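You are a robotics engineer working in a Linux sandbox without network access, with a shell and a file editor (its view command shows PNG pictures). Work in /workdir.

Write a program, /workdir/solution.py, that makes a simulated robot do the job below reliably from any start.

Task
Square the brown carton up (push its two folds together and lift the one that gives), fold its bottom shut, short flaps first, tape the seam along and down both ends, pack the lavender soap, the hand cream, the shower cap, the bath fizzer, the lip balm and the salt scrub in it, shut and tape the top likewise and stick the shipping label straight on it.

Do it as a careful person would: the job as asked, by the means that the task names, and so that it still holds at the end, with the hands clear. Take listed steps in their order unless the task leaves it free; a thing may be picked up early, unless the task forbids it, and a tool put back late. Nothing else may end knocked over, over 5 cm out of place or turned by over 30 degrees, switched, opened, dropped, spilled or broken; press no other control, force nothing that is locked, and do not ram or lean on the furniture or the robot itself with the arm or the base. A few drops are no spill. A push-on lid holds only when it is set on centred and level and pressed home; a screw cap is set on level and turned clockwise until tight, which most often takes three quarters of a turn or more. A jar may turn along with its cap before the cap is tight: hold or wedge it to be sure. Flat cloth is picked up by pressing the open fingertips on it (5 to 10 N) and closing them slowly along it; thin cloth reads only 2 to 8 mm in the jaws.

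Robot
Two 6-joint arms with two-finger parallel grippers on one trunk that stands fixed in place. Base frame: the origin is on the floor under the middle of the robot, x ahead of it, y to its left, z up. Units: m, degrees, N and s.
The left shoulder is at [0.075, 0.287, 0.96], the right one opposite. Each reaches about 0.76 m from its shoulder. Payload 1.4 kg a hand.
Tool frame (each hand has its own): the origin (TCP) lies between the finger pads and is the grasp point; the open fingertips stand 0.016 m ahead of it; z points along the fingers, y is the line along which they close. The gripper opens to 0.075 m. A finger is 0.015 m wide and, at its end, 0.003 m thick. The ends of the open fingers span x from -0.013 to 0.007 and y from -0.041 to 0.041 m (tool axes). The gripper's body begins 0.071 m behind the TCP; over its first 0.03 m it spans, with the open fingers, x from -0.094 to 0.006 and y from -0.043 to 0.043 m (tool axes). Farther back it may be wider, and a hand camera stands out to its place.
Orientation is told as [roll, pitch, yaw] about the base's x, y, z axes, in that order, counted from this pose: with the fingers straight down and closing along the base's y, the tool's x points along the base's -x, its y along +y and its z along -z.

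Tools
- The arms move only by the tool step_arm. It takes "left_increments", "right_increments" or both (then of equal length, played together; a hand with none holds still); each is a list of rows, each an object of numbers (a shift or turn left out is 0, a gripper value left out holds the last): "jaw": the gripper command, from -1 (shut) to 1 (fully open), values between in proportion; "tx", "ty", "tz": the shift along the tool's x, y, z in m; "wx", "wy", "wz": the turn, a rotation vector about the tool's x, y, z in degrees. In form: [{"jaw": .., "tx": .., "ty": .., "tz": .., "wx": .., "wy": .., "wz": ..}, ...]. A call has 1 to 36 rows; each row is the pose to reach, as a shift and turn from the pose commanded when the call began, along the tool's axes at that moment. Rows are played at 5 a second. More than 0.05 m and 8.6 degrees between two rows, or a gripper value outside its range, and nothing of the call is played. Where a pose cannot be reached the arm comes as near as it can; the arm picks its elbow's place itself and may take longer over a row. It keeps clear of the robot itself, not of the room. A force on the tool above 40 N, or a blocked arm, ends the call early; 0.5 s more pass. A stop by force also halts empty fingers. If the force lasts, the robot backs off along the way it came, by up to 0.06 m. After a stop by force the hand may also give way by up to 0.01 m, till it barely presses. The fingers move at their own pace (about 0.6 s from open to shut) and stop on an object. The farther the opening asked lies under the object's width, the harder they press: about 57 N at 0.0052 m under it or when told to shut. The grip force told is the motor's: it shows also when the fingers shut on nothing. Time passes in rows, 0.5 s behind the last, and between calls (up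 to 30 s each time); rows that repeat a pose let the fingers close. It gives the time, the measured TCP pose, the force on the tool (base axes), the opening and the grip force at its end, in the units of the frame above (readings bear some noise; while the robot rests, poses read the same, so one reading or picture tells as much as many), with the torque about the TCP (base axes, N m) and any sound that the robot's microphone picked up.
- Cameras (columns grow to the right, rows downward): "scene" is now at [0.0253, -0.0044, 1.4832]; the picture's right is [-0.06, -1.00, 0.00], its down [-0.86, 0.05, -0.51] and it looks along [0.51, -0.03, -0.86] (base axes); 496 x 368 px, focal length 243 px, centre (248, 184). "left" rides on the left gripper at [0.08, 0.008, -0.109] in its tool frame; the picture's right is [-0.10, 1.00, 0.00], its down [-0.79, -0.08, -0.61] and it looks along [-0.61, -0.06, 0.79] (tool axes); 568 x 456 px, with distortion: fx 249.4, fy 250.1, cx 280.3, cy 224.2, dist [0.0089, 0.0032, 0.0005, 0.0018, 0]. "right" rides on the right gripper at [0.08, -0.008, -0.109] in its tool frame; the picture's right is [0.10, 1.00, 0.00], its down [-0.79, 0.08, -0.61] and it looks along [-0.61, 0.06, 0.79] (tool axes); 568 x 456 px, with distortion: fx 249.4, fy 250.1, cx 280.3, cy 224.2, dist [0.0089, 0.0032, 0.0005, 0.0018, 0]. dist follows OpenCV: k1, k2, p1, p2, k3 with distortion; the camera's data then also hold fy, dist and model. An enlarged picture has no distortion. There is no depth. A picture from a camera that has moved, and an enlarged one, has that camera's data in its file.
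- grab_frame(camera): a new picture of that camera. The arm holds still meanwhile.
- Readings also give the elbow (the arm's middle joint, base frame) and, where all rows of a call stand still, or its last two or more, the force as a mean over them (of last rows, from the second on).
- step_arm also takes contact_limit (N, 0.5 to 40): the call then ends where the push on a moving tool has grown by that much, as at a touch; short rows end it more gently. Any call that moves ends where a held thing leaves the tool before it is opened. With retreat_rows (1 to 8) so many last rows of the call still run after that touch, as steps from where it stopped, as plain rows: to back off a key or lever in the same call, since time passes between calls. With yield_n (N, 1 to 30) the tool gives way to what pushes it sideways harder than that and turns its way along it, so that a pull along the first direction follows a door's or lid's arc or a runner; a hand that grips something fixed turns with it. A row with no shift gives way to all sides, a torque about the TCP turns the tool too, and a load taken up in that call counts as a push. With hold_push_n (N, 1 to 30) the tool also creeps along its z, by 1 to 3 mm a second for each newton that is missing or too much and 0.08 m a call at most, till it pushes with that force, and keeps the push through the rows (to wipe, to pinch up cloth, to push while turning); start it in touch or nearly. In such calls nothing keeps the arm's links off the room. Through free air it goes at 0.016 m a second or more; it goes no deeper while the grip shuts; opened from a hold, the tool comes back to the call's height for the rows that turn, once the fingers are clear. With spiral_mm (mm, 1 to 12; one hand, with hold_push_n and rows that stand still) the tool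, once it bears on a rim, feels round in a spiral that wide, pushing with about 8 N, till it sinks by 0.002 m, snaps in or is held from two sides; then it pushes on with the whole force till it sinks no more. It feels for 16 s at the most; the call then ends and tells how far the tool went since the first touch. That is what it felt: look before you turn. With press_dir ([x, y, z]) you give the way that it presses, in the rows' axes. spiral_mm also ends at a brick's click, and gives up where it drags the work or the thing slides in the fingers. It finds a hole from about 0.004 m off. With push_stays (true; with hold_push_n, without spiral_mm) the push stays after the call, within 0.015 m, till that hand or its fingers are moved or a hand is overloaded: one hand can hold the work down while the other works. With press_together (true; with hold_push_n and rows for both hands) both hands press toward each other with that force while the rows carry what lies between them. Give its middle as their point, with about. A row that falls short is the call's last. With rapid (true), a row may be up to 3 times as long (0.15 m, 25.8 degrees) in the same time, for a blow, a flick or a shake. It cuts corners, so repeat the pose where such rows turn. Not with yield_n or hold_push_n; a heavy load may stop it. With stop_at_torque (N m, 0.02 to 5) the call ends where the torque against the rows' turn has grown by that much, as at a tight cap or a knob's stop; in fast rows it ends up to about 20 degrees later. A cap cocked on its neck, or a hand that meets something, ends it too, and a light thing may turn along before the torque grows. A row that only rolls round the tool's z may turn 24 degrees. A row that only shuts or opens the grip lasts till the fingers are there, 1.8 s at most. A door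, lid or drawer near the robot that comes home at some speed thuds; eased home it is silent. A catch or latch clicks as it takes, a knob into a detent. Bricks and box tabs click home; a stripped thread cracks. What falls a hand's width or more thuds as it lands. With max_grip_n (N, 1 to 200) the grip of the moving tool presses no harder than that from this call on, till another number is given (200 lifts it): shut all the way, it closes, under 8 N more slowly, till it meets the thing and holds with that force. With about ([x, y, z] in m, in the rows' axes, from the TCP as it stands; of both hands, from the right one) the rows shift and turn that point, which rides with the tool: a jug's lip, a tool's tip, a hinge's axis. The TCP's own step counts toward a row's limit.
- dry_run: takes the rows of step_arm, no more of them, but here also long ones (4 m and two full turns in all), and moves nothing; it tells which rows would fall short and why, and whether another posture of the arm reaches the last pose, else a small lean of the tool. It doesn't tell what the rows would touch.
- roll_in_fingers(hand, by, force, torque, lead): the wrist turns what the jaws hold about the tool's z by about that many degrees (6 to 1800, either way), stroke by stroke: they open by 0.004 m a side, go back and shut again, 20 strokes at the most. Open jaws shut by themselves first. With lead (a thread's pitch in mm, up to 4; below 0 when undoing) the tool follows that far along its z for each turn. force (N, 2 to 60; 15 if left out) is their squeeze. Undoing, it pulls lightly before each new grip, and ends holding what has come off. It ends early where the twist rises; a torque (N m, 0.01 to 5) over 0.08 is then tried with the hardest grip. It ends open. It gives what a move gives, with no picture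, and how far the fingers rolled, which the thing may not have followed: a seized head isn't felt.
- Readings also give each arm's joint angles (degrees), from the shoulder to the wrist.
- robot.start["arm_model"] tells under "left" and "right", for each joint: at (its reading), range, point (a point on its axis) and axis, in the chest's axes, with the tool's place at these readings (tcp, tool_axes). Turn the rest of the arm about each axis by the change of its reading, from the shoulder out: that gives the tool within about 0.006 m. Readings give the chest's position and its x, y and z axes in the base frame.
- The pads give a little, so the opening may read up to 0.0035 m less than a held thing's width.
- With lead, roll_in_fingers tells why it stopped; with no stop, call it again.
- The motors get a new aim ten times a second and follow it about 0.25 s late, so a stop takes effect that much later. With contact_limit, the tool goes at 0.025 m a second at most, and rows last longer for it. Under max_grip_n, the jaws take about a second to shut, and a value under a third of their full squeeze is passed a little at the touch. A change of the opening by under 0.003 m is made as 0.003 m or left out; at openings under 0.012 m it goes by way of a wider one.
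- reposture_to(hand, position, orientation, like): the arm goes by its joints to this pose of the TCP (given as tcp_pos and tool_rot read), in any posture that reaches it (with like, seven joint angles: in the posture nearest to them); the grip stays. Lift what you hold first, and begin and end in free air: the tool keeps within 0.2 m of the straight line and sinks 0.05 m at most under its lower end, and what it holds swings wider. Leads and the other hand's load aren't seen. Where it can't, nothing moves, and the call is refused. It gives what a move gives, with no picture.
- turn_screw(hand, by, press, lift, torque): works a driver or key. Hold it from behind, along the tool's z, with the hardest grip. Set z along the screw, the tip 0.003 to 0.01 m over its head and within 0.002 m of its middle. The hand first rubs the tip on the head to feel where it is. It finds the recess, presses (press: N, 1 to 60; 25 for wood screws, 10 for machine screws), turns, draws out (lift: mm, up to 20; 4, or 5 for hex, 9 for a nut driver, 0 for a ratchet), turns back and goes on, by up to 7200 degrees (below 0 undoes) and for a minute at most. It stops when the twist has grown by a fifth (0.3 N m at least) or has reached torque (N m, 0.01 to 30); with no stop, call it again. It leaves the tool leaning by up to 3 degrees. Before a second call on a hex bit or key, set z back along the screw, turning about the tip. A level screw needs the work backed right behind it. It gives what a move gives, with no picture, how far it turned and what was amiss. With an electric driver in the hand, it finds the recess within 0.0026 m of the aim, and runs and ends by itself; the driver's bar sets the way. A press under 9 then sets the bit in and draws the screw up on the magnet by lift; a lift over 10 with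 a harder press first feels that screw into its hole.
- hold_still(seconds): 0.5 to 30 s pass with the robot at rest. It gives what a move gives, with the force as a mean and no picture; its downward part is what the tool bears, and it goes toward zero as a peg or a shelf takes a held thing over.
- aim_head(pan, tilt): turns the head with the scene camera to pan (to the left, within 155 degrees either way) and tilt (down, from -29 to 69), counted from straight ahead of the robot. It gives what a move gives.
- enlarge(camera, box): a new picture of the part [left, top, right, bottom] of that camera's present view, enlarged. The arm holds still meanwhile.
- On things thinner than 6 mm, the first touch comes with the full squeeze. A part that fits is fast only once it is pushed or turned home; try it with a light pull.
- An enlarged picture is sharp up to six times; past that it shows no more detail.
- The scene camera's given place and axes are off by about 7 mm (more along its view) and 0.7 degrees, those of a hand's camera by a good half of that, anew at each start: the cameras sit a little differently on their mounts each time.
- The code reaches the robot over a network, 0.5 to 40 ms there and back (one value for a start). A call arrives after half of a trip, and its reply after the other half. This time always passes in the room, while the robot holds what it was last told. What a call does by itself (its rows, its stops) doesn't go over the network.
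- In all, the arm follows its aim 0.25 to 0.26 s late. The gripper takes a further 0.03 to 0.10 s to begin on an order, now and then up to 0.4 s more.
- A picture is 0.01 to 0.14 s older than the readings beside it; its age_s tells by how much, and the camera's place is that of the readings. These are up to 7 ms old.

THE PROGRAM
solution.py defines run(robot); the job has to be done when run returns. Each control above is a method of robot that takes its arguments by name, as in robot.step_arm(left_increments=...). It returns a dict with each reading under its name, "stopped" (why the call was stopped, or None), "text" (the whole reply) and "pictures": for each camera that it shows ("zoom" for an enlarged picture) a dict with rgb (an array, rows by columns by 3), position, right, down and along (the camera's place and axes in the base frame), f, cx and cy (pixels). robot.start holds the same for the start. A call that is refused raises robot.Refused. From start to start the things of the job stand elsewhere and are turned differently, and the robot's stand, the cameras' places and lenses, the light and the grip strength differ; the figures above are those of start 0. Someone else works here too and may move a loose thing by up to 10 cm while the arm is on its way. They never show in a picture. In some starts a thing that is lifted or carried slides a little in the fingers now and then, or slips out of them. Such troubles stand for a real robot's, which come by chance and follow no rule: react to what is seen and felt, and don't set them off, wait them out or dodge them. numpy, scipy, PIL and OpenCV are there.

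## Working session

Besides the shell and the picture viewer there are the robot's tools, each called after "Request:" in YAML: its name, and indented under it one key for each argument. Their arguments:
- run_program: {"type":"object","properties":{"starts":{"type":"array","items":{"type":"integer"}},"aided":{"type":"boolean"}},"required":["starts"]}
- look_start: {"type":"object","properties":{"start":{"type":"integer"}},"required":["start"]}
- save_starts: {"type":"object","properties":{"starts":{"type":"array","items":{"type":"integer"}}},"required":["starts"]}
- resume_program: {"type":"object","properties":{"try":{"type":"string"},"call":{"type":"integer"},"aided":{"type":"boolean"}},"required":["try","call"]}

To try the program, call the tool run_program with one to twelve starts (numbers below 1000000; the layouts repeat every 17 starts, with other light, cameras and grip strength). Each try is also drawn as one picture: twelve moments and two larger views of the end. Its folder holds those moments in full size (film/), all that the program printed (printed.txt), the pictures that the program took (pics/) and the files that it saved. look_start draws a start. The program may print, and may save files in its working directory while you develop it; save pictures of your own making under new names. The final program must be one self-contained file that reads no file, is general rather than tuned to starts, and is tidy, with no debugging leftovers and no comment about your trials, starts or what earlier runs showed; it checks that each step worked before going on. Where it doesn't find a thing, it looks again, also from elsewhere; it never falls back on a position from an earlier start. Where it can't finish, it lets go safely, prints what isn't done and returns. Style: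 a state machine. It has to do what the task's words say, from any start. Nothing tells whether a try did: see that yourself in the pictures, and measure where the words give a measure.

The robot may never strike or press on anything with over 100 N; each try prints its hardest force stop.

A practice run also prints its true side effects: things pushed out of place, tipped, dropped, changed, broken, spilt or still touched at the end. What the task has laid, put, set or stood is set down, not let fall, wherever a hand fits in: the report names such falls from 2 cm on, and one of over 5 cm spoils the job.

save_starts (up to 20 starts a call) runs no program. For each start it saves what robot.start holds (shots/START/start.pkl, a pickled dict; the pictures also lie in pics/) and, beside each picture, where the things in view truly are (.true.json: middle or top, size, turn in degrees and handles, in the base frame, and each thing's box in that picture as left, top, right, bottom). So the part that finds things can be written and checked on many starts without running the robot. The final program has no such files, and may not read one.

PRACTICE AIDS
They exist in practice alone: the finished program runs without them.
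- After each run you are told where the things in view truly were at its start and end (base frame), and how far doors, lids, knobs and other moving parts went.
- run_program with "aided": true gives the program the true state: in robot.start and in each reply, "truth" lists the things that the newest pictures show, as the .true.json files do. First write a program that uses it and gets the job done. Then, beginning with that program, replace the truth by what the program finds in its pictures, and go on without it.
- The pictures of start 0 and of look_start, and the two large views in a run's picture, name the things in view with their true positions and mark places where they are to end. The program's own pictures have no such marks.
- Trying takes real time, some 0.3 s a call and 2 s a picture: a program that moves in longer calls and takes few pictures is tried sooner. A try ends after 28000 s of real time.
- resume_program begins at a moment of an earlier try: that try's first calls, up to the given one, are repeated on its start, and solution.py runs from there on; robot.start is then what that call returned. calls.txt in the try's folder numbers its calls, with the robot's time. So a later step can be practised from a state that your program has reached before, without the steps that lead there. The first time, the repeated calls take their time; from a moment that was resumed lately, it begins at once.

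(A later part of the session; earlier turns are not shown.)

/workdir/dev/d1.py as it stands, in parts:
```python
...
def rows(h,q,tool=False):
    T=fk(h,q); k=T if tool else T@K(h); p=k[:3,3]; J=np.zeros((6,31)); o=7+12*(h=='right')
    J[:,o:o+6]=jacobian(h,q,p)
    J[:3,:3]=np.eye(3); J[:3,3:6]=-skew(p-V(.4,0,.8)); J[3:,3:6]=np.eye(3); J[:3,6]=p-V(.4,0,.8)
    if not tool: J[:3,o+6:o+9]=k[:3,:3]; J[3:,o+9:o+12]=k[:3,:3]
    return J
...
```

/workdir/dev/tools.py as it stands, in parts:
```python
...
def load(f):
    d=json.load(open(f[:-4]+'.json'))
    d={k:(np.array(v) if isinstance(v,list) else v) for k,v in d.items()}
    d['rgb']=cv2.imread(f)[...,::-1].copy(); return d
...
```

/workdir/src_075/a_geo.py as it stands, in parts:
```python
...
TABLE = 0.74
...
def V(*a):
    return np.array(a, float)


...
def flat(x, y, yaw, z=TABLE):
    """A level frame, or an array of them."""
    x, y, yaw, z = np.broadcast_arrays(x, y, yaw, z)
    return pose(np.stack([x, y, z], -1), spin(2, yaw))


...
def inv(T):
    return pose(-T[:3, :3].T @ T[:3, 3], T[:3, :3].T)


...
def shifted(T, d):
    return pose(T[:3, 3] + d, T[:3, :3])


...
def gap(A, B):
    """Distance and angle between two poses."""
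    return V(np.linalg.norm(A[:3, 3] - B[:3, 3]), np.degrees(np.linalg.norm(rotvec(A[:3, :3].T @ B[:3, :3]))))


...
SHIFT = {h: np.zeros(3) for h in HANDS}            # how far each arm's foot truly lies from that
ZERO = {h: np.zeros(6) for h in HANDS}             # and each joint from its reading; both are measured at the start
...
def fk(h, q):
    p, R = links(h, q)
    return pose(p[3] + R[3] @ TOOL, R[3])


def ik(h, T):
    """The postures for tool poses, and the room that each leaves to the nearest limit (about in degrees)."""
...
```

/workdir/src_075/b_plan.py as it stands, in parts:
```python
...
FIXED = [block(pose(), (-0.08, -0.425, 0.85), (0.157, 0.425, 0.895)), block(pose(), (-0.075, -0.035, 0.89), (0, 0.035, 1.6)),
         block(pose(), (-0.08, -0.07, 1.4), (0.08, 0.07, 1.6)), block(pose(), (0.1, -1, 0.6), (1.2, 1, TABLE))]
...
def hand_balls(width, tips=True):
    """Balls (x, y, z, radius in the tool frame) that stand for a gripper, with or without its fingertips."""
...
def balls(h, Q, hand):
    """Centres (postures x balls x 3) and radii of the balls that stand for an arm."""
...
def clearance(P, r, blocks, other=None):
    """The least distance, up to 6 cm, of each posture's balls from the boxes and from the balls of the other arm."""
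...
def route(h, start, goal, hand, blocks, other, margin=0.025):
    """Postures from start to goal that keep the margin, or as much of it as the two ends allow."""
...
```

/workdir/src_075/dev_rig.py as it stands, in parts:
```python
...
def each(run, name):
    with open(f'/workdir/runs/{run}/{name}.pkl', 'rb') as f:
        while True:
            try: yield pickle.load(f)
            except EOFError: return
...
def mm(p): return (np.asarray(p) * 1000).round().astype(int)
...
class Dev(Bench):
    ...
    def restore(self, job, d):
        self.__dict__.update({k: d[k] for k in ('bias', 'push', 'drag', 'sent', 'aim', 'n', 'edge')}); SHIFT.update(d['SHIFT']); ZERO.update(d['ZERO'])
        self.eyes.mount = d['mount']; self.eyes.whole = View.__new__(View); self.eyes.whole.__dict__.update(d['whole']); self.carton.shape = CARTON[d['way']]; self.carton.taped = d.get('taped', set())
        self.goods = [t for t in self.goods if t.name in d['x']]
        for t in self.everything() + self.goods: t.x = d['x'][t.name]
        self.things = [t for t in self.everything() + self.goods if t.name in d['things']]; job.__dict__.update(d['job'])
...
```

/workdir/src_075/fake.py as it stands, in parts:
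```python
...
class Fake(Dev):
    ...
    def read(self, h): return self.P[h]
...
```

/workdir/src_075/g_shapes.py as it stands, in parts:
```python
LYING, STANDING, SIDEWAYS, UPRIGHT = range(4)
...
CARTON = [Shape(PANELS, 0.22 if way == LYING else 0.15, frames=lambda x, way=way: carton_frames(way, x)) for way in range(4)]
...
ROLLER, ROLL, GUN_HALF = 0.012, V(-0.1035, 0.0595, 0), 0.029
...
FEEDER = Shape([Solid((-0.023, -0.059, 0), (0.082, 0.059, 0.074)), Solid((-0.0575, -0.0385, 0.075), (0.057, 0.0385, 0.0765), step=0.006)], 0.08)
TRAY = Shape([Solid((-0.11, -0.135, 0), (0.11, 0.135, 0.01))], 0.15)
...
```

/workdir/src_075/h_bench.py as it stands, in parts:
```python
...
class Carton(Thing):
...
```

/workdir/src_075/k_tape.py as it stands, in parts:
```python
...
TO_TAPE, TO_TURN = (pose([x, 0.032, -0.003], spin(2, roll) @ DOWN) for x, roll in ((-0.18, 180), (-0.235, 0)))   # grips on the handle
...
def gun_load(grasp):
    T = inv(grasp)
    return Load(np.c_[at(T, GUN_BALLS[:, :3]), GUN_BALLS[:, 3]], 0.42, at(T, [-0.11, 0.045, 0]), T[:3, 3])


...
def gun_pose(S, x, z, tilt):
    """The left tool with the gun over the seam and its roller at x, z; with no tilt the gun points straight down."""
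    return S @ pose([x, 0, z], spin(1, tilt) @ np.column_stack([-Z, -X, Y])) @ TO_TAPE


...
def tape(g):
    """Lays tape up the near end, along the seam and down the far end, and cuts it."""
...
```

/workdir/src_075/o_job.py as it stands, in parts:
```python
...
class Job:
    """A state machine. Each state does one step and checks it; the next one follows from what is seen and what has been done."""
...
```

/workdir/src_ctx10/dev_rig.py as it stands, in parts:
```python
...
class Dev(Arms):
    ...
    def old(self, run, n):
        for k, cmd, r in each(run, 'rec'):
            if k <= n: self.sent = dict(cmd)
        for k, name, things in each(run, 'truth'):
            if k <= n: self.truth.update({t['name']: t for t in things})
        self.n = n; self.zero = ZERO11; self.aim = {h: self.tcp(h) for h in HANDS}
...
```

```bash
cd /workdir; cat src/fake.py | head -70; cat > /tmp/v.py <<'E'
exec(open('/workdir/src/lib.py').read())
for run,gx in (('075_start6',(.530,.291,-55)),('075_start5',(.522,.360,-55)),('075_start10',(.490,.308,-56))):
    d=[d for d in each(run,'states') if d['state']=='tape'][0]
    SHIFT.update(d['SHIFT']); ZERO.update(d['ZERO'])
    c=Carton(); c.shape=CARTON[STANDING]; c.x=d['x']['carton'].copy(); c.x[4:8]=90
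    blocks=FIXED+c.blocks()+FEEDER.blocks(d['x']['label feeder'])+TRAY.blocks(d['x']['tray'])
    T=shifted(flat(*gx,TABLE+GUN_HALF)@TO_TAPE,.04*Z); L=gun_load(TO_TAPE); hand=np.r_[hand_balls(.022),L.balls]
    S=c.frame; goal=shifted(gun_pose(S,-.1255-.022,.1295+.02,0),.05*S[:3,1])
    way=route('left',ik('left',T)[0],ik('left',goal)[0],hand,blocks,None)
    print(run,len(way),np.round(way))
    row=0
    for a,b in zip(way,way[1:]):
        F=[fk('left',a+(b-a)*s) for s in np.linspace(0,1,11)]
        n=int(np.ceil(10*max(max(gap(A,B)*5/(.21,38)) for A,B in zip(F,F[1:]))))
        for i in range(1,n+1):
            row+=1; q=a+(b-a)*i/n; G=fk('left',q)@inv(TO_TAPE)
            if row%2: print(row,mm(fk('left',q)[:3,3]),'roller',mm(G[:3,3]),'nose',G[:3,0].round(2),'A side',G[:3,2].round(2),mm(clearance(*balls('left',q,hand),blocks)))
E
python3 /tmp/v.py
```

```text
exec(open('/workdir/src/lib.py').read())
LAY = pickle.load(open('/workdir/dev/lay2.pkl', 'rb'))
import re
LINES = {}
for f_ in sorted(glob.glob('/workdir/src/[a-z]_*.py'))[::-1]:
    ls = open(f_).read().split('\n')
    for n_ in re.findall(r'def (\w+)', '\n'.join(ls)): LINES[n_] = lambda n, ls=ls: ls[n - 1].strip()[2:42] if n <= len(ls) else ''
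class FakeRobot:
    class Refused(Exception): pass
    start = {'t': 0}
class Fake(Dev):
    snaps = False
    def __init__(self, k, verbose=False):
        self.w = dict.fromkeys(HANDS, .075); self.P = dict(PARK); self.notes = []; self.state = ''; self.k = k; self.t = 0
        Eyes.__init__ = lambda s, g: None; Dev.__init__(self, FakeRobot); self.sent = dict(PARK); self.aim = dict(PARK)
        L = LAY[k]; self.carton.x[:3] = L['carton'][:3]
        for t, n in ((self.gun, 'gun'), (self.feeder, 'feeder'), (self.tray, 'tray'), (self.leaflet, 'leaflet')): t.x = V(*L[n][:3])
        G = pickle.load(open('/workdir/dev/goods.pkl', 'rb'))[k]
        for t in self.goods: t.x = V(*G[t.name])
        self.things = self.everything() + self.goods; self.edge = V(np.clip(L['leaflet'][0] - .58, .19, .27), at(self.gun.frame, ROLL)[1] + .075)
    def read(self, h): return self.P[h]
    def tcp(self, h): return self.P[h]
    def joints(self, h): return ik(h, self.P[h])[0]
    def command(self, h, T): return T
    def learn(self, *a): pass
    def width(self, h): return self.w[h]
    def force(self, h): return self.push[h]
    def look(self, thing, hand=None, hidden=False): thing.before = []
    def enter(self, job, state):
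        self.flush(); self.state = state + ('^' if self.carton.way == UPRIGHT else ''); self.worst = {}; log('==', self.state, brief(self.carton.x))
        if state in self.stop_at: raise SystemExit
    def flush(self):
        if self.state:
            bad = [f'{k} {v[0]:.0f}@{v[1]}' for k, v in self.worst.items() if v[0] < {'room': 3, 'clear': 4, 'apart': 15}[k.split()[1]]]
            if bad: self.notes.append(f'{self.state}: ' + ', '.join(bad))
    def show(self, *a, **k): pass
    def touch(self, h, way, force=3, step=0): self.P[h] = self.aim[h] = self.sent[h] = shifted(self.aim[h], Z * max(way[2] * .75, TABLE - tip_of(self.aim[h])[2]))
    def send(self, rows, width, options):
        f = sys._getframe(1)
        while f.f_code.co_name in ('send', 'move', '<genexpr>', 'follow', 'swing', 'grip', 'settle', 'roll', 'hover', 'press'): f = f.f_back
        where = f'{f.f_code.co_name}:{f.f_back.f_code.co_name}' if f.f_code.co_name == 'travel' else f.f_code.co_name
        for h in width:
            self.w[h] = width[h] or {'pinch': .0035, 'stand_up': .0035, 'take_gun': .018, 'pick': self.goods and self.goods[0].size[1]}.get(where, 0)
        self.t += .5 + .2 * len(next(iter(rows.values())))
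        for h, R in rows.items(): self.P[h] = self.sent[h] = self.aim[h] = R[-1][0]
        for h, R in rows.items():
            Q, room = ik(h, np.array([T for T, _ in R])); b = balls(h, Q, np.r_[hand_balls(self.w[h]), self.load[h].balls])
            but = [self.carton] + {'take_gun': [self.gun], 'put_back': [self.gun], 'pick': self.goods[:1] + [self.tray], 'peel_label': [self.feeder]}.get(where, [])
            vals = [('room', room.min(), ''), ('apart', 1000 * clearance(*b, [], self.body(OTHER[h])).min() if len(rows) == 1 else 1000 * clearance(b[0][-1:], b[1], [], self.body(OTHER[h])).min(), '')]
            vals += [('clear', 1000 * clearance(*b, t.blocks()).min(), '/' + t.name) for t in self.things if t not in but] + [('clear', 1000 * clearance(*b, FIXED[:3]).min(), '/robot')]
            for n, v, tag in vals: self.worst[h[0] + ' ' + n] = min(self.worst.get(h[0] + ' ' + n, (99, '')), (v, where + tag + ' «' + LINES.get(f.f_code.co_name, lambda n: '')(f.f_lineno) + '»'))
        self.heard += 'snap'
def tape_holds(g): return True
def dry(k, verbose=False, stop=()):
    global log
    log = print if verbose else lambda *a: LOG.append(' '.join(map(str, a))); LOG.clear()
    g = Fake(k); g.stop_at = stop; job = Job(g); job.done |= {'calibrate', 'survey'}; t0 = time.time()
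    try: job.run()
    except SystemExit: pass
    g.flush(); places = [l for l in LOG if l.startswith(('== square', '== overbend', '== far_flap', '== pack', 'TROUBLE'))]
    print(f'--- {k} robot {g.t:.0f}s cpu {time.time() - t0:.0f}s', *dict.fromkeys(' '.join(l.split()[1:5]) if l[0] == '=' else l for l in places), sep=' | ')
    for n in dict.fromkeys(g.notes): print('   ', n)
    return g
LOG = []
if __name__ == '__main__':
    for k in sys.argv[1].split(','): dry(int(k), 'v' in sys.argv[2:], sys.argv[2:])
075_start6 4 [[-28.  38.  96.  47.  90.  97.]
 [ -6.   6. 104.  25. 114.  76.]
 [ 37. -12. 107.  -3. 103.  66.]
 [ 67. -30. 152. -32.  97.  -0.]]
1 [467 452 825] roller [530 281 818] nose [ 0.51 -0.86 -0.04] A side [-0.06 -0.08  0.99] [41]
3 [492 440 868] roller [532 264 838] nose [ 0.38 -0.91 -0.13] A side [-0.19 -0.22  0.96] [28]
5 [514 424 915] roller [535 250 861] nose [ 0.29 -0.93 -0.24] A side [-0.34 -0.34  0.88] [29]
7 [528 403 967] roller [540 238 889] nose [ 0.23 -0.91 -0.35] A side [-0.48 -0.42  0.77] [49]
9 [ 535  380 1021] roller [545 227 922] nose [ 0.2  -0.87 -0.45] A side [-0.61 -0.47  0.64] [60]
11 [ 549  311 1057] roller [543 157 957] nose [ 0.1  -0.9  -0.43] A side [-0.76 -0.35  0.55] [56]
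13 [ 549  239 1094] roller [528  88 994] nose [-0.01 -0.91 -0.42] A side [-0.87 -0.2   0.45] [60]
15 [ 534  170 1132] roller [ 498   21 1032] nose [-0.13 -0.9  -0.41] A side [-0.94 -0.03  0.34] [60]
17 [ 505  105 1172] roller [ 456  -39 1071] nose [-0.24 -0.88 -0.41] A side [-0.96  0.15  0.22] [60]
19 [ 464   48 1212] roller [ 402  -91 1110] nose [-0.34 -0.85 -0.41] A side [-0.94  0.33  0.1 ] [60]
21 [ 419   10 1215] roller [ 348 -110 1096] nose [-0.41 -0.75 -0.51] A side [-0.88  0.47  0.03] [60]
23 [ 377  -11 1181] roller [ 310  -96 1033] nose [-0.43 -0.58 -0.69] A side [-0.82  0.57  0.02] [60]
25 [ 335  -25 1147] roller [283 -73 979] nose [-0.38 -0.39 -0.84] A side [-0.74  0.67  0.02] [60]
27 [ 294  -30 1115] roller [268 -47 935] nose [-0.26 -0.21 -0.94] A side [-0.65  0.76  0.01] [34]
29 [ 255  -30 1084] roller [262 -21 902] nose [-0.1  -0.06 -0.99] A side [-0.55  0.83  0.  ] [24]
075_start5 5 [[-36.  48.  79.  53.  90.  89.]
 [-37.  48.  69.  67.  80. 112.]
 [ 29.  -4. 101.  -4.  99.  64.]
 [ 50. -21. 142. -21.  78.  15.]
 [ 58. -23. 149. -36.  91.  -0.]]
1 [451 525 818] roller [545 368 829] nose [ 0.66 -0.75  0.04] A side [-0.01  0.05  1.  ] [27]
3 [462 523 843] roller [586 391 869] nose [ 0.8  -0.59  0.11] A side [-0.03  0.13  0.99] [35]
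5 [486 505 869] roller [608 373 900] nose [ 0.79 -0.59  0.15] A side [-0.09  0.12  0.99] [56]
7 [520 466 897] roller [611 310 925] nose [ 0.64 -0.75  0.16] A side [-0.21  0.03  0.98] [60]
9 [549 421 929] roller [606 249 947] nose [ 0.47 -0.87  0.14] A side [-0.33 -0.03  0.94] [60]
11 [571 372 963] roller [595 191 968] nose [ 0.29 -0.95  0.09] A side [-0.47 -0.06  0.88] [60]
13 [ 584  319 1001] roller [578 136 988] nose [ 0.12 -0.99  0.03] A side [-0.61 -0.05  0.79] [60]
15 [ 588  264 1040] roller [ 557   86 1009] nose [-0.03 -1.   -0.06] A side [-0.73 -0.02  0.69] [60]
17 [ 581  209 1082] roller [ 533   40 1030] nose [-0.16 -0.98 -0.15] A side [-0.83  0.05  0.56] [60]
19 [ 565  156 1125] roller [ 506   -2 1054] nose [-0.25 -0.94 -0.25] A side [-0.9   0.12  0.42] [60]
21 [ 538  108 1169] roller [ 476  -40 1081] nose [-0.3  -0.89 -0.33] A side [-0.94  0.21  0.27] [60]
23 [ 503   67 1213] roller [ 443  -73 1111] nose [-0.32 -0.85 -0.41] A side [-0.95  0.3   0.11] [60]
25 [ 461   32 1215] roller [ 395  -88 1094] nose [-0.38 -0.76 -0.52] A side [-0.91  0.42  0.05] [60]
27 [ 415    4 1174] roller [ 340  -80 1030] nose [-0.46 -0.58 -0.67] A side [-0.82  0.56  0.08] [60]
29 [ 367  -15 1134] roller [294 -61 973] nose [-0.48 -0.38 -0.79] A side [-0.72  0.69  0.11] [60]
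31 [ 317  -26 1095] roller [257 -36 922] nose [-0.44 -0.17 -0.88] A side [-0.59  0.79  0.14] [58]
33 [ 267  -29 1056] roller [231 -10 878] nose [-0.34  0.01 -0.94] A side [-0.45  0.88  0.17] [43]
35 [ 265  -31 1064] roller [271 -12 882] nose [-0.11  0.   -0.99] A side [-0.51  0.86  0.06] [35]
075_start10 5 [[-33.  36. 100.  44.  90.  91.]
 [-39.  36. 102.  42.  69.  83.]
 [-35.  36.  92.  57.  80. 112.]
 [ 36. -15. 110.  -4. 103.  65.]
 [ 67. -33. 154. -31.  97.  -0.]]
1 [420 469 811] roller [491 302 836] nose [ 0.55 -0.83  0.12] A side [-0.07  0.1   0.99] [38]
3 [427 461 827] roller [487 301 893] nose [ 0.49 -0.8   0.36] A side [-0.24  0.28  0.93] [36]
5 [436 467 838] roller [536 323 891] nose [ 0.69 -0.68  0.27] A side [-0.14  0.24  0.96] [51]
7 [440 473 851] roller [574 352 882] nose [ 0.84 -0.53  0.14] A side [-0.04  0.18  0.98] [52]
9 [472 442 875] roller [576 294 905] nose [ 0.7  -0.7   0.16] A side [-0.14  0.08  0.99] [58]
11 [500 405 903] roller [570 237 925] nose [ 0.54 -0.83  0.15] A side [-0.25  0.01  0.97] [60]
13 [523 362 933] roller [559 184 945] nose [ 0.36 -0.93  0.11] A side [-0.38 -0.04  0.92] [60]
15 [538 316 967] roller [543 134 963] nose [ 0.19 -0.98  0.06] A side [-0.51 -0.05  0.86] [59]
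17 [ 546  268 1003] roller [524  87 982] nose [ 0.02 -1.   -0.02] A side [-0.64 -0.03  0.77] [46]
19 [ 545  218 1042] roller [ 501   45 1002] nose [-0.11 -0.99 -0.1 ] A side [-0.75  0.02  0.66] [58]
21 [ 535  169 1083] roller [ 476    6 1024] nose [-0.22 -0.96 -0.19] A side [-0.84  0.09  0.54] [60]
23 [ 515  124 1125] roller [ 449  -29 1049] nose [-0.3  -0.92 -0.27] A side [-0.9   0.17  0.4 ] [60]
25 [ 487   83 1167] roller [ 418  -60 1076] nose [-0.34 -0.87 -0.35] A side [-0.93  0.26  0.26] [60]
27 [ 451   50 1210] roller [ 385  -87 1107] nose [-0.36 -0.84 -0.41] A side [-0.93  0.35  0.11] [60]
29 [ 411   22 1214] roller [ 344  -96 1091] nose [-0.39 -0.75 -0.53] A side [-0.9   0.44  0.03] [60]
31 [ 369   -1 1180] roller [ 305  -84 1030] nose [-0.41 -0.58 -0.71] A side [-0.83  0.56  0.02] [60]
33 [ 326  -15 1147] roller [277 -63 978] nose [-0.36 -0.39 -0.85] A side [-0.75  0.66  0.02] [55]
35 [ 285  -23 1115] roller [260 -38 935] nose [-0.25 -0.21 -0.94] A side [-0.66  0.75  0.01] [30]
37 [ 245  -23 1084] roller [253 -14 902] nose [-0.1  -0.06 -0.99] A side [-0.56  0.83  0.  ] [23]
```

```bash
cd /workdir; cat > /tmp/v.py <<'E'
__name__='x'
exec(open('/workdir/src/fake.py').read())
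def from_state(run,state,k=0):
    d=[d for d in each(run,'states') if d['state']==state][k]
    g=Fake(int(run.split('start')[1])%17); job=Job(g); g.eyes.whole=None
    g.restore(job,d); g.P=dict(g.aim); g.sent=dict(g.aim); return g,job
for run,gx in (('075_start6',(.530,.291,-55)),('075_start5',(.522,.360,-55))):
    g,job=from_state(run,'tape'); g.gun.x=V(*gx); old=g.send; shown=[]
    def send(rows,width,options):
        if g.load['left'].thing and len(rows.get('left',()))>12 and not shown:
            shown.append(1); hand=np.r_[hand_balls(.022),g.load['left'].balls]
            for row,(T,_) in enumerate(rows['left'],1):
                G=T@inv(TO_TAPE); q=ik('left',T)[0]
                if row%2: print(row,mm(T[:3,3]),'roller',mm(G[:3,3]),'nose',G[:3,0].round(2),'A side',G[:3,2].round(2),[mm(clearance(*balls('left',q,hand),b))[0] for b in (FIXED,g.carton.blocks(),g.feeder.blocks())],q.round())
        old(rows,width,options)
    g.send=send; log=lambda *a:None; g.worst={}
    print(run); job.tape()
E
python3 /tmp/v.py
```

```text
075_start6
1 [459 449 817] roller [519 276 810] nose [ 0.49 -0.87 -0.05] A side [-0.03 -0.07  1.  ] [np.int64(39), np.int64(60), np.int64(46)] [-26.  35.  97.  44.  93.  93.]
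3 [469 433 841] roller [496 255 810] nose [ 0.32 -0.94 -0.15] A side [-0.11 -0.2   0.97] [np.int64(40), np.int64(60), np.int64(55)] [-21.  29. 101.  40.  98.  86.]
5 [477 416 866] roller [475 242 810] nose [ 0.16 -0.95 -0.28] A side [-0.21 -0.31  0.93] [np.int64(40), np.int64(60), np.int64(58)] [-16.  23. 105.  35. 104.  79.]
7 [483 399 893] roller [457 237 811] nose [ 0.03 -0.91 -0.41] A side [-0.32 -0.4   0.86] [np.int64(42), np.int64(60), np.int64(60)] [-11.  17. 109.  30. 109.  72.]
9 [485 382 921] roller [443 239 815] nose [-0.06 -0.84 -0.54] A side [-0.42 -0.47  0.77] [np.int64(47), np.int64(60), np.int64(60)] [ -6.  11. 113.  25. 115.  66.]
11 [484 364 950] roller [433 244 822] nose [-0.12 -0.74 -0.66] A side [-0.52 -0.52  0.68] [np.int64(56), np.int64(60), np.int64(60)] [ -1.   5. 116.  21. 121.  59.]
13 [479 348 979] roller [425 251 834] nose [-0.15 -0.63 -0.77] A side [-0.61 -0.55  0.57] [np.int64(60), np.int64(60), np.int64(60)] [  4.  -1. 120.  16. 126.  52.]
15 [ 469  332 1008] roller [418 259 849] nose [-0.14 -0.51 -0.85] A side [-0.68 -0.57  0.46] [np.int64(60), np.int64(60), np.int64(60)] [  8.  -7. 124.  11. 132.  45.]
17 [ 455  319 1036] roller [411 267 866] nose [-0.12 -0.4  -0.91] A side [-0.74 -0.58  0.35] [np.int64(60), np.int64(60), np.int64(60)] [ 13. -13. 128.   6. 137.  38.]
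19 [ 437  308 1061] roller [402 276 884] nose [-0.07 -0.3  -0.95] A side [-0.77 -0.58  0.25] [np.int64(60), np.int64(60), np.int64(60)] [ 18. -19. 132.   2. 143.  31.]
21 [ 416  300 1083] roller [389 283 902] nose [-0.03 -0.22 -0.97] A side [-0.8  -0.59  0.15] [np.int64(60), np.int64(60), np.int64(60)] [ 23. -25. 135.  -3. 148.  24.]
23 [ 412  252 1109] roller [387 256 928] nose [-0.06 -0.13 -0.99] A side [-0.91 -0.39  0.11] [np.int64(60), np.int64(60), np.int64(60)] [ 30. -29. 135.  -6. 143.  14.]
25 [ 400  207 1138] roller [386 233 957] nose [-0.03 -0.03 -1.  ] A side [-0.98 -0.18  0.04] [np.int64(60), np.int64(60), np.int64(60)] [ 37. -32. 135.  -9. 138.   4.]
27 [ 380  167 1169] roller [388 211 992] nose [ 0.05  0.07 -1.  ] A side [-1.    0.03 -0.05] [np.int64(60), np.int64(60), np.int64(60)] [ 44. -36. 134. -13. 132.  -7.]
29 [ 352  132 1203] roller [ 391  189 1034] nose [ 0.19  0.14 -0.97] A side [-0.96  0.24 -0.15] [np.int64(60), np.int64(60), np.int64(60)] [ 51. -39. 134. -16. 127. -17.]
31 [ 318  107 1239] roller [ 391  166 1083] nose [ 0.36  0.16 -0.92] A side [-0.87  0.42 -0.27] [np.int64(60), np.int64(60), np.int64(60)] [ 58. -43. 134. -19. 121. -27.]
33 [ 279   91 1276] roller [ 387  144 1139] nose [ 0.54  0.14 -0.83] A side [-0.74  0.56 -0.38] [np.int64(60), np.int64(60), np.int64(60)] [ 65. -46. 133. -22. 116. -38.]
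35 [ 254   61 1269] roller [ 382   83 1141] nose [ 0.63 -0.02 -0.78] A side [-0.56  0.68 -0.47] [np.int64(60), np.int64(60), np.int64(60)] [ 65. -47. 140. -31. 103. -35.]
075_start5
1 [452 506 816] roller [507 332 814] nose [ 0.47 -0.88 -0.02] A side [-0.02 -0.04  1.  ] [np.int64(43), np.int64(60), np.int64(46)] [-33.  45.  81.  52.  91.  85.]
3 [460 465 835] roller [472 284 820] nose [ 0.24 -0.97 -0.08] A side [-0.07 -0.1   0.99] [np.int64(49), np.int64(60), np.int64(40)] [-26.  39.  87.  48.  93.  77.]
5 [464 426 853] roller [433 248 823] nose [ 0.01 -0.99 -0.16] A side [-0.13 -0.16  0.98] [np.int64(53), np.int64(60), np.int64(33)] [-20.  33.  92.  44.  96.  69.]
7 [462 388 869] roller [391 225 824] nose [-0.22 -0.95 -0.24] A side [-0.2  -0.2   0.96] [np.int64(54), np.int64(60), np.int64(58)] [-14.  27.  98.  41.  98.  61.]
9 [456 353 884] roller [352 215 823] nose [-0.42 -0.85 -0.33] A side [-0.28 -0.22  0.93] [np.int64(53), np.int64(60), np.int64(60)] [ -8.  21. 103.  37. 100.  53.]
11 [446 320 898] roller [317 215 822] nose [-0.58 -0.7  -0.42] A side [-0.36 -0.23  0.9 ] [np.int64(52), np.int64(57), np.int64(60)] [ -2.  15. 108.  34. 103.  44.]
13 [433 291 910] roller [289 222 821] nose [-0.69 -0.52 -0.5 ] A side [-0.45 -0.23  0.86] [np.int64(52), np.int64(57), np.int64(60)] [  4.  10. 114.  30. 105.  36.]
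15 [418 264 922] roller [268 236 821] nose [-0.76 -0.32 -0.57] A side [-0.53 -0.21  0.82] [np.int64(53), np.int64(59), np.int64(60)] [ 10.   4. 119.  26. 107.  28.]
17 [401 242 932] roller [255 253 824] nose [-0.77 -0.11 -0.63] A side [-0.61 -0.17  0.77] [np.int64(56), np.int64(60), np.int64(60)] [ 17.  -2. 125.  23. 110.  20.]
19 [384 222 942] roller [250 271 828] nose [-0.73  0.1  -0.67] A side [-0.68 -0.12  0.72] [np.int64(60), np.int64(60), np.int64(60)] [ 23.  -8. 130.  19. 112.  12.]
21 [366 205 950] roller [251 288 835] nose [-0.65  0.3  -0.7 ] A side [-0.74 -0.06  0.67] [np.int64(60), np.int64(60), np.int64(60)] [ 29. -14. 136.  16. 114.   4.]
23 [348 191 957] roller [258 303 844] nose [-0.54  0.46 -0.7 ] A side [-0.79  0.01  0.61] [np.int64(60), np.int64(60), np.int64(60)] [ 35. -20. 141.  12. 117.  -5.]
25 [330 179 963] roller [268 314 855] nose [-0.4   0.6  -0.69] A side [-0.83  0.08  0.55] [np.int64(60), np.int64(60), np.int64(60)] [ 41. -26. 146.   9. 119. -13.]
27 [312 170 968] roller [281 320 869] nose [-0.24  0.71 -0.66] A side [-0.86  0.16  0.49] [np.int64(60), np.int64(60), np.int64(60)] [ 47. -32. 152.   5. 121. -21.]
29 [295 162 971] roller [294 323 884] nose [-0.08  0.79 -0.61] A side [-0.87  0.24  0.43] [np.int64(58), np.int64(60), np.int64(60)] [ 53. -38. 157.   1. 124. -29.]
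31 [287 133 997] roller [318 289 905] nose [ 0.1   0.76 -0.64] A side [-0.86  0.39  0.33] [np.int64(60), np.int64(60), np.int64(60)] [ 58. -41. 158.  -4. 122. -35.]
33 [ 281   88 1053] roller [346 220 944] nose [ 0.28  0.63 -0.72] A side [-0.81  0.57  0.18] [np.int64(60), np.int64(60), np.int64(60)] [ 62. -42. 154. -10. 116. -38.]
35 [ 264   53 1115] roller [361 155 999] nose [ 0.46  0.46 -0.76] A side [-0.71  0.7  -0.  ] [np.int64(60), np.int64(60), np.int64(60)] [ 65. -43. 149. -17. 110. -40.]
```

```bash
cd /workdir/src; sed -n '/^class Eyes/,/def calibrate/p' e_eyes.py; grep -n "ON_TABLE" *.py | head -3; cat /tmp/ed.py all.sh
```

```text
class Eyes:
    """The three cameras. The head keeps still, so that what is found out about its pose stays true."""

    def __init__(self, g):
        self.g, self.mount = g, {}
        g.call('aim_head', pan=0, tilt=55)
        picture = g.call('grab_frame', camera='scene')['pictures']['scene']
        self.whole = View(picture, given_pose(picture), self.arms())

    def arms(self):
        return tuple(np.concatenate(parts) for parts in zip(*map(self.g.body, HANDS)))

    def head(self, point, radius):
        """An enlarged picture of what lies within the radius of a point."""
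        whole, size = self.whole, V(*self.whole.rgb.shape[1::-1])
        half = size / 2 * np.clip(2 * radius * whole.f[0] / ((point - whole.eye) @ whole.T[:3, 2]) / size[1], 0.2, 1)
        middle = np.clip(whole.pixel(point), half, size - half)
        picture = self.g.call('enlarge', camera='scene', box=[int(v) for v in (*(middle - half), *(middle + half))])['pictures']['zoom']
        return View(picture, whole.T, self.arms())

    def hand(self, h):
        picture = self.g.call('grab_frame', camera=h)['pictures'][h]
        mount = self.mount.setdefault(h, inv(self.g.read(h)) @ given_pose(picture))
        return View(picture, self.g.tcp(h) @ mount, self.arms())

    def calibrate(self):
e_eyes.py:175:ON_TABLE = [block(pose(), (0.1, -1, 0.6), (1.2, 1, 0.83)), block(pose(), (0.64, -1, 0.6), (1.2, 1, 1.05))]
e_eyes.py:207:            g.travel(h, PARK[h], ON_TABLE)
h_bench.py:199:        best = choose(self, h, options, [ON_TABLE + self.carton.blocks()], 0.075, cost=1 - sight @ unit([cos(bearing), sin(bearing), -1.5]))
def sub(f,a,b,n=1):
    f='/workdir/src/'+f; s=open(f).read(); assert s.count(a)>=1,(f,a); open(f,'w').write(s.replace(a,b) if n==0 else s.replace(a,b,n))
def between(f,a,b,new):
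    f='/workdir/src/'+f; s=open(f).read(); i=s.index(a); j=s.index(b,i+1) if b else len(s); open(f,'w').write(s[:i]+new+s[j:])
#!/bin/bash
cd /workdir/src; export OMP_NUM_THREADS=1 OPENBLAS_NUM_THREADS=1
(timeout 570 python3 fake.py ${1:-0,1,2,3,4,5,6,7} $3 > /tmp/a.txt 2>&1 &  timeout 570 python3 fake.py ${2:-8,9,10,11,12,13,14,15,16} $3 > /tmp/b.txt 2>&1; wait); cat /tmp/a.txt /tmp/b.txt | grep -v -E 'job is done|^Trouble' | sed -e 's/«[^»]*»//g' -e 's/ robot [0-9]*s cpu [0-9]*s//' | cut -c1-200
```

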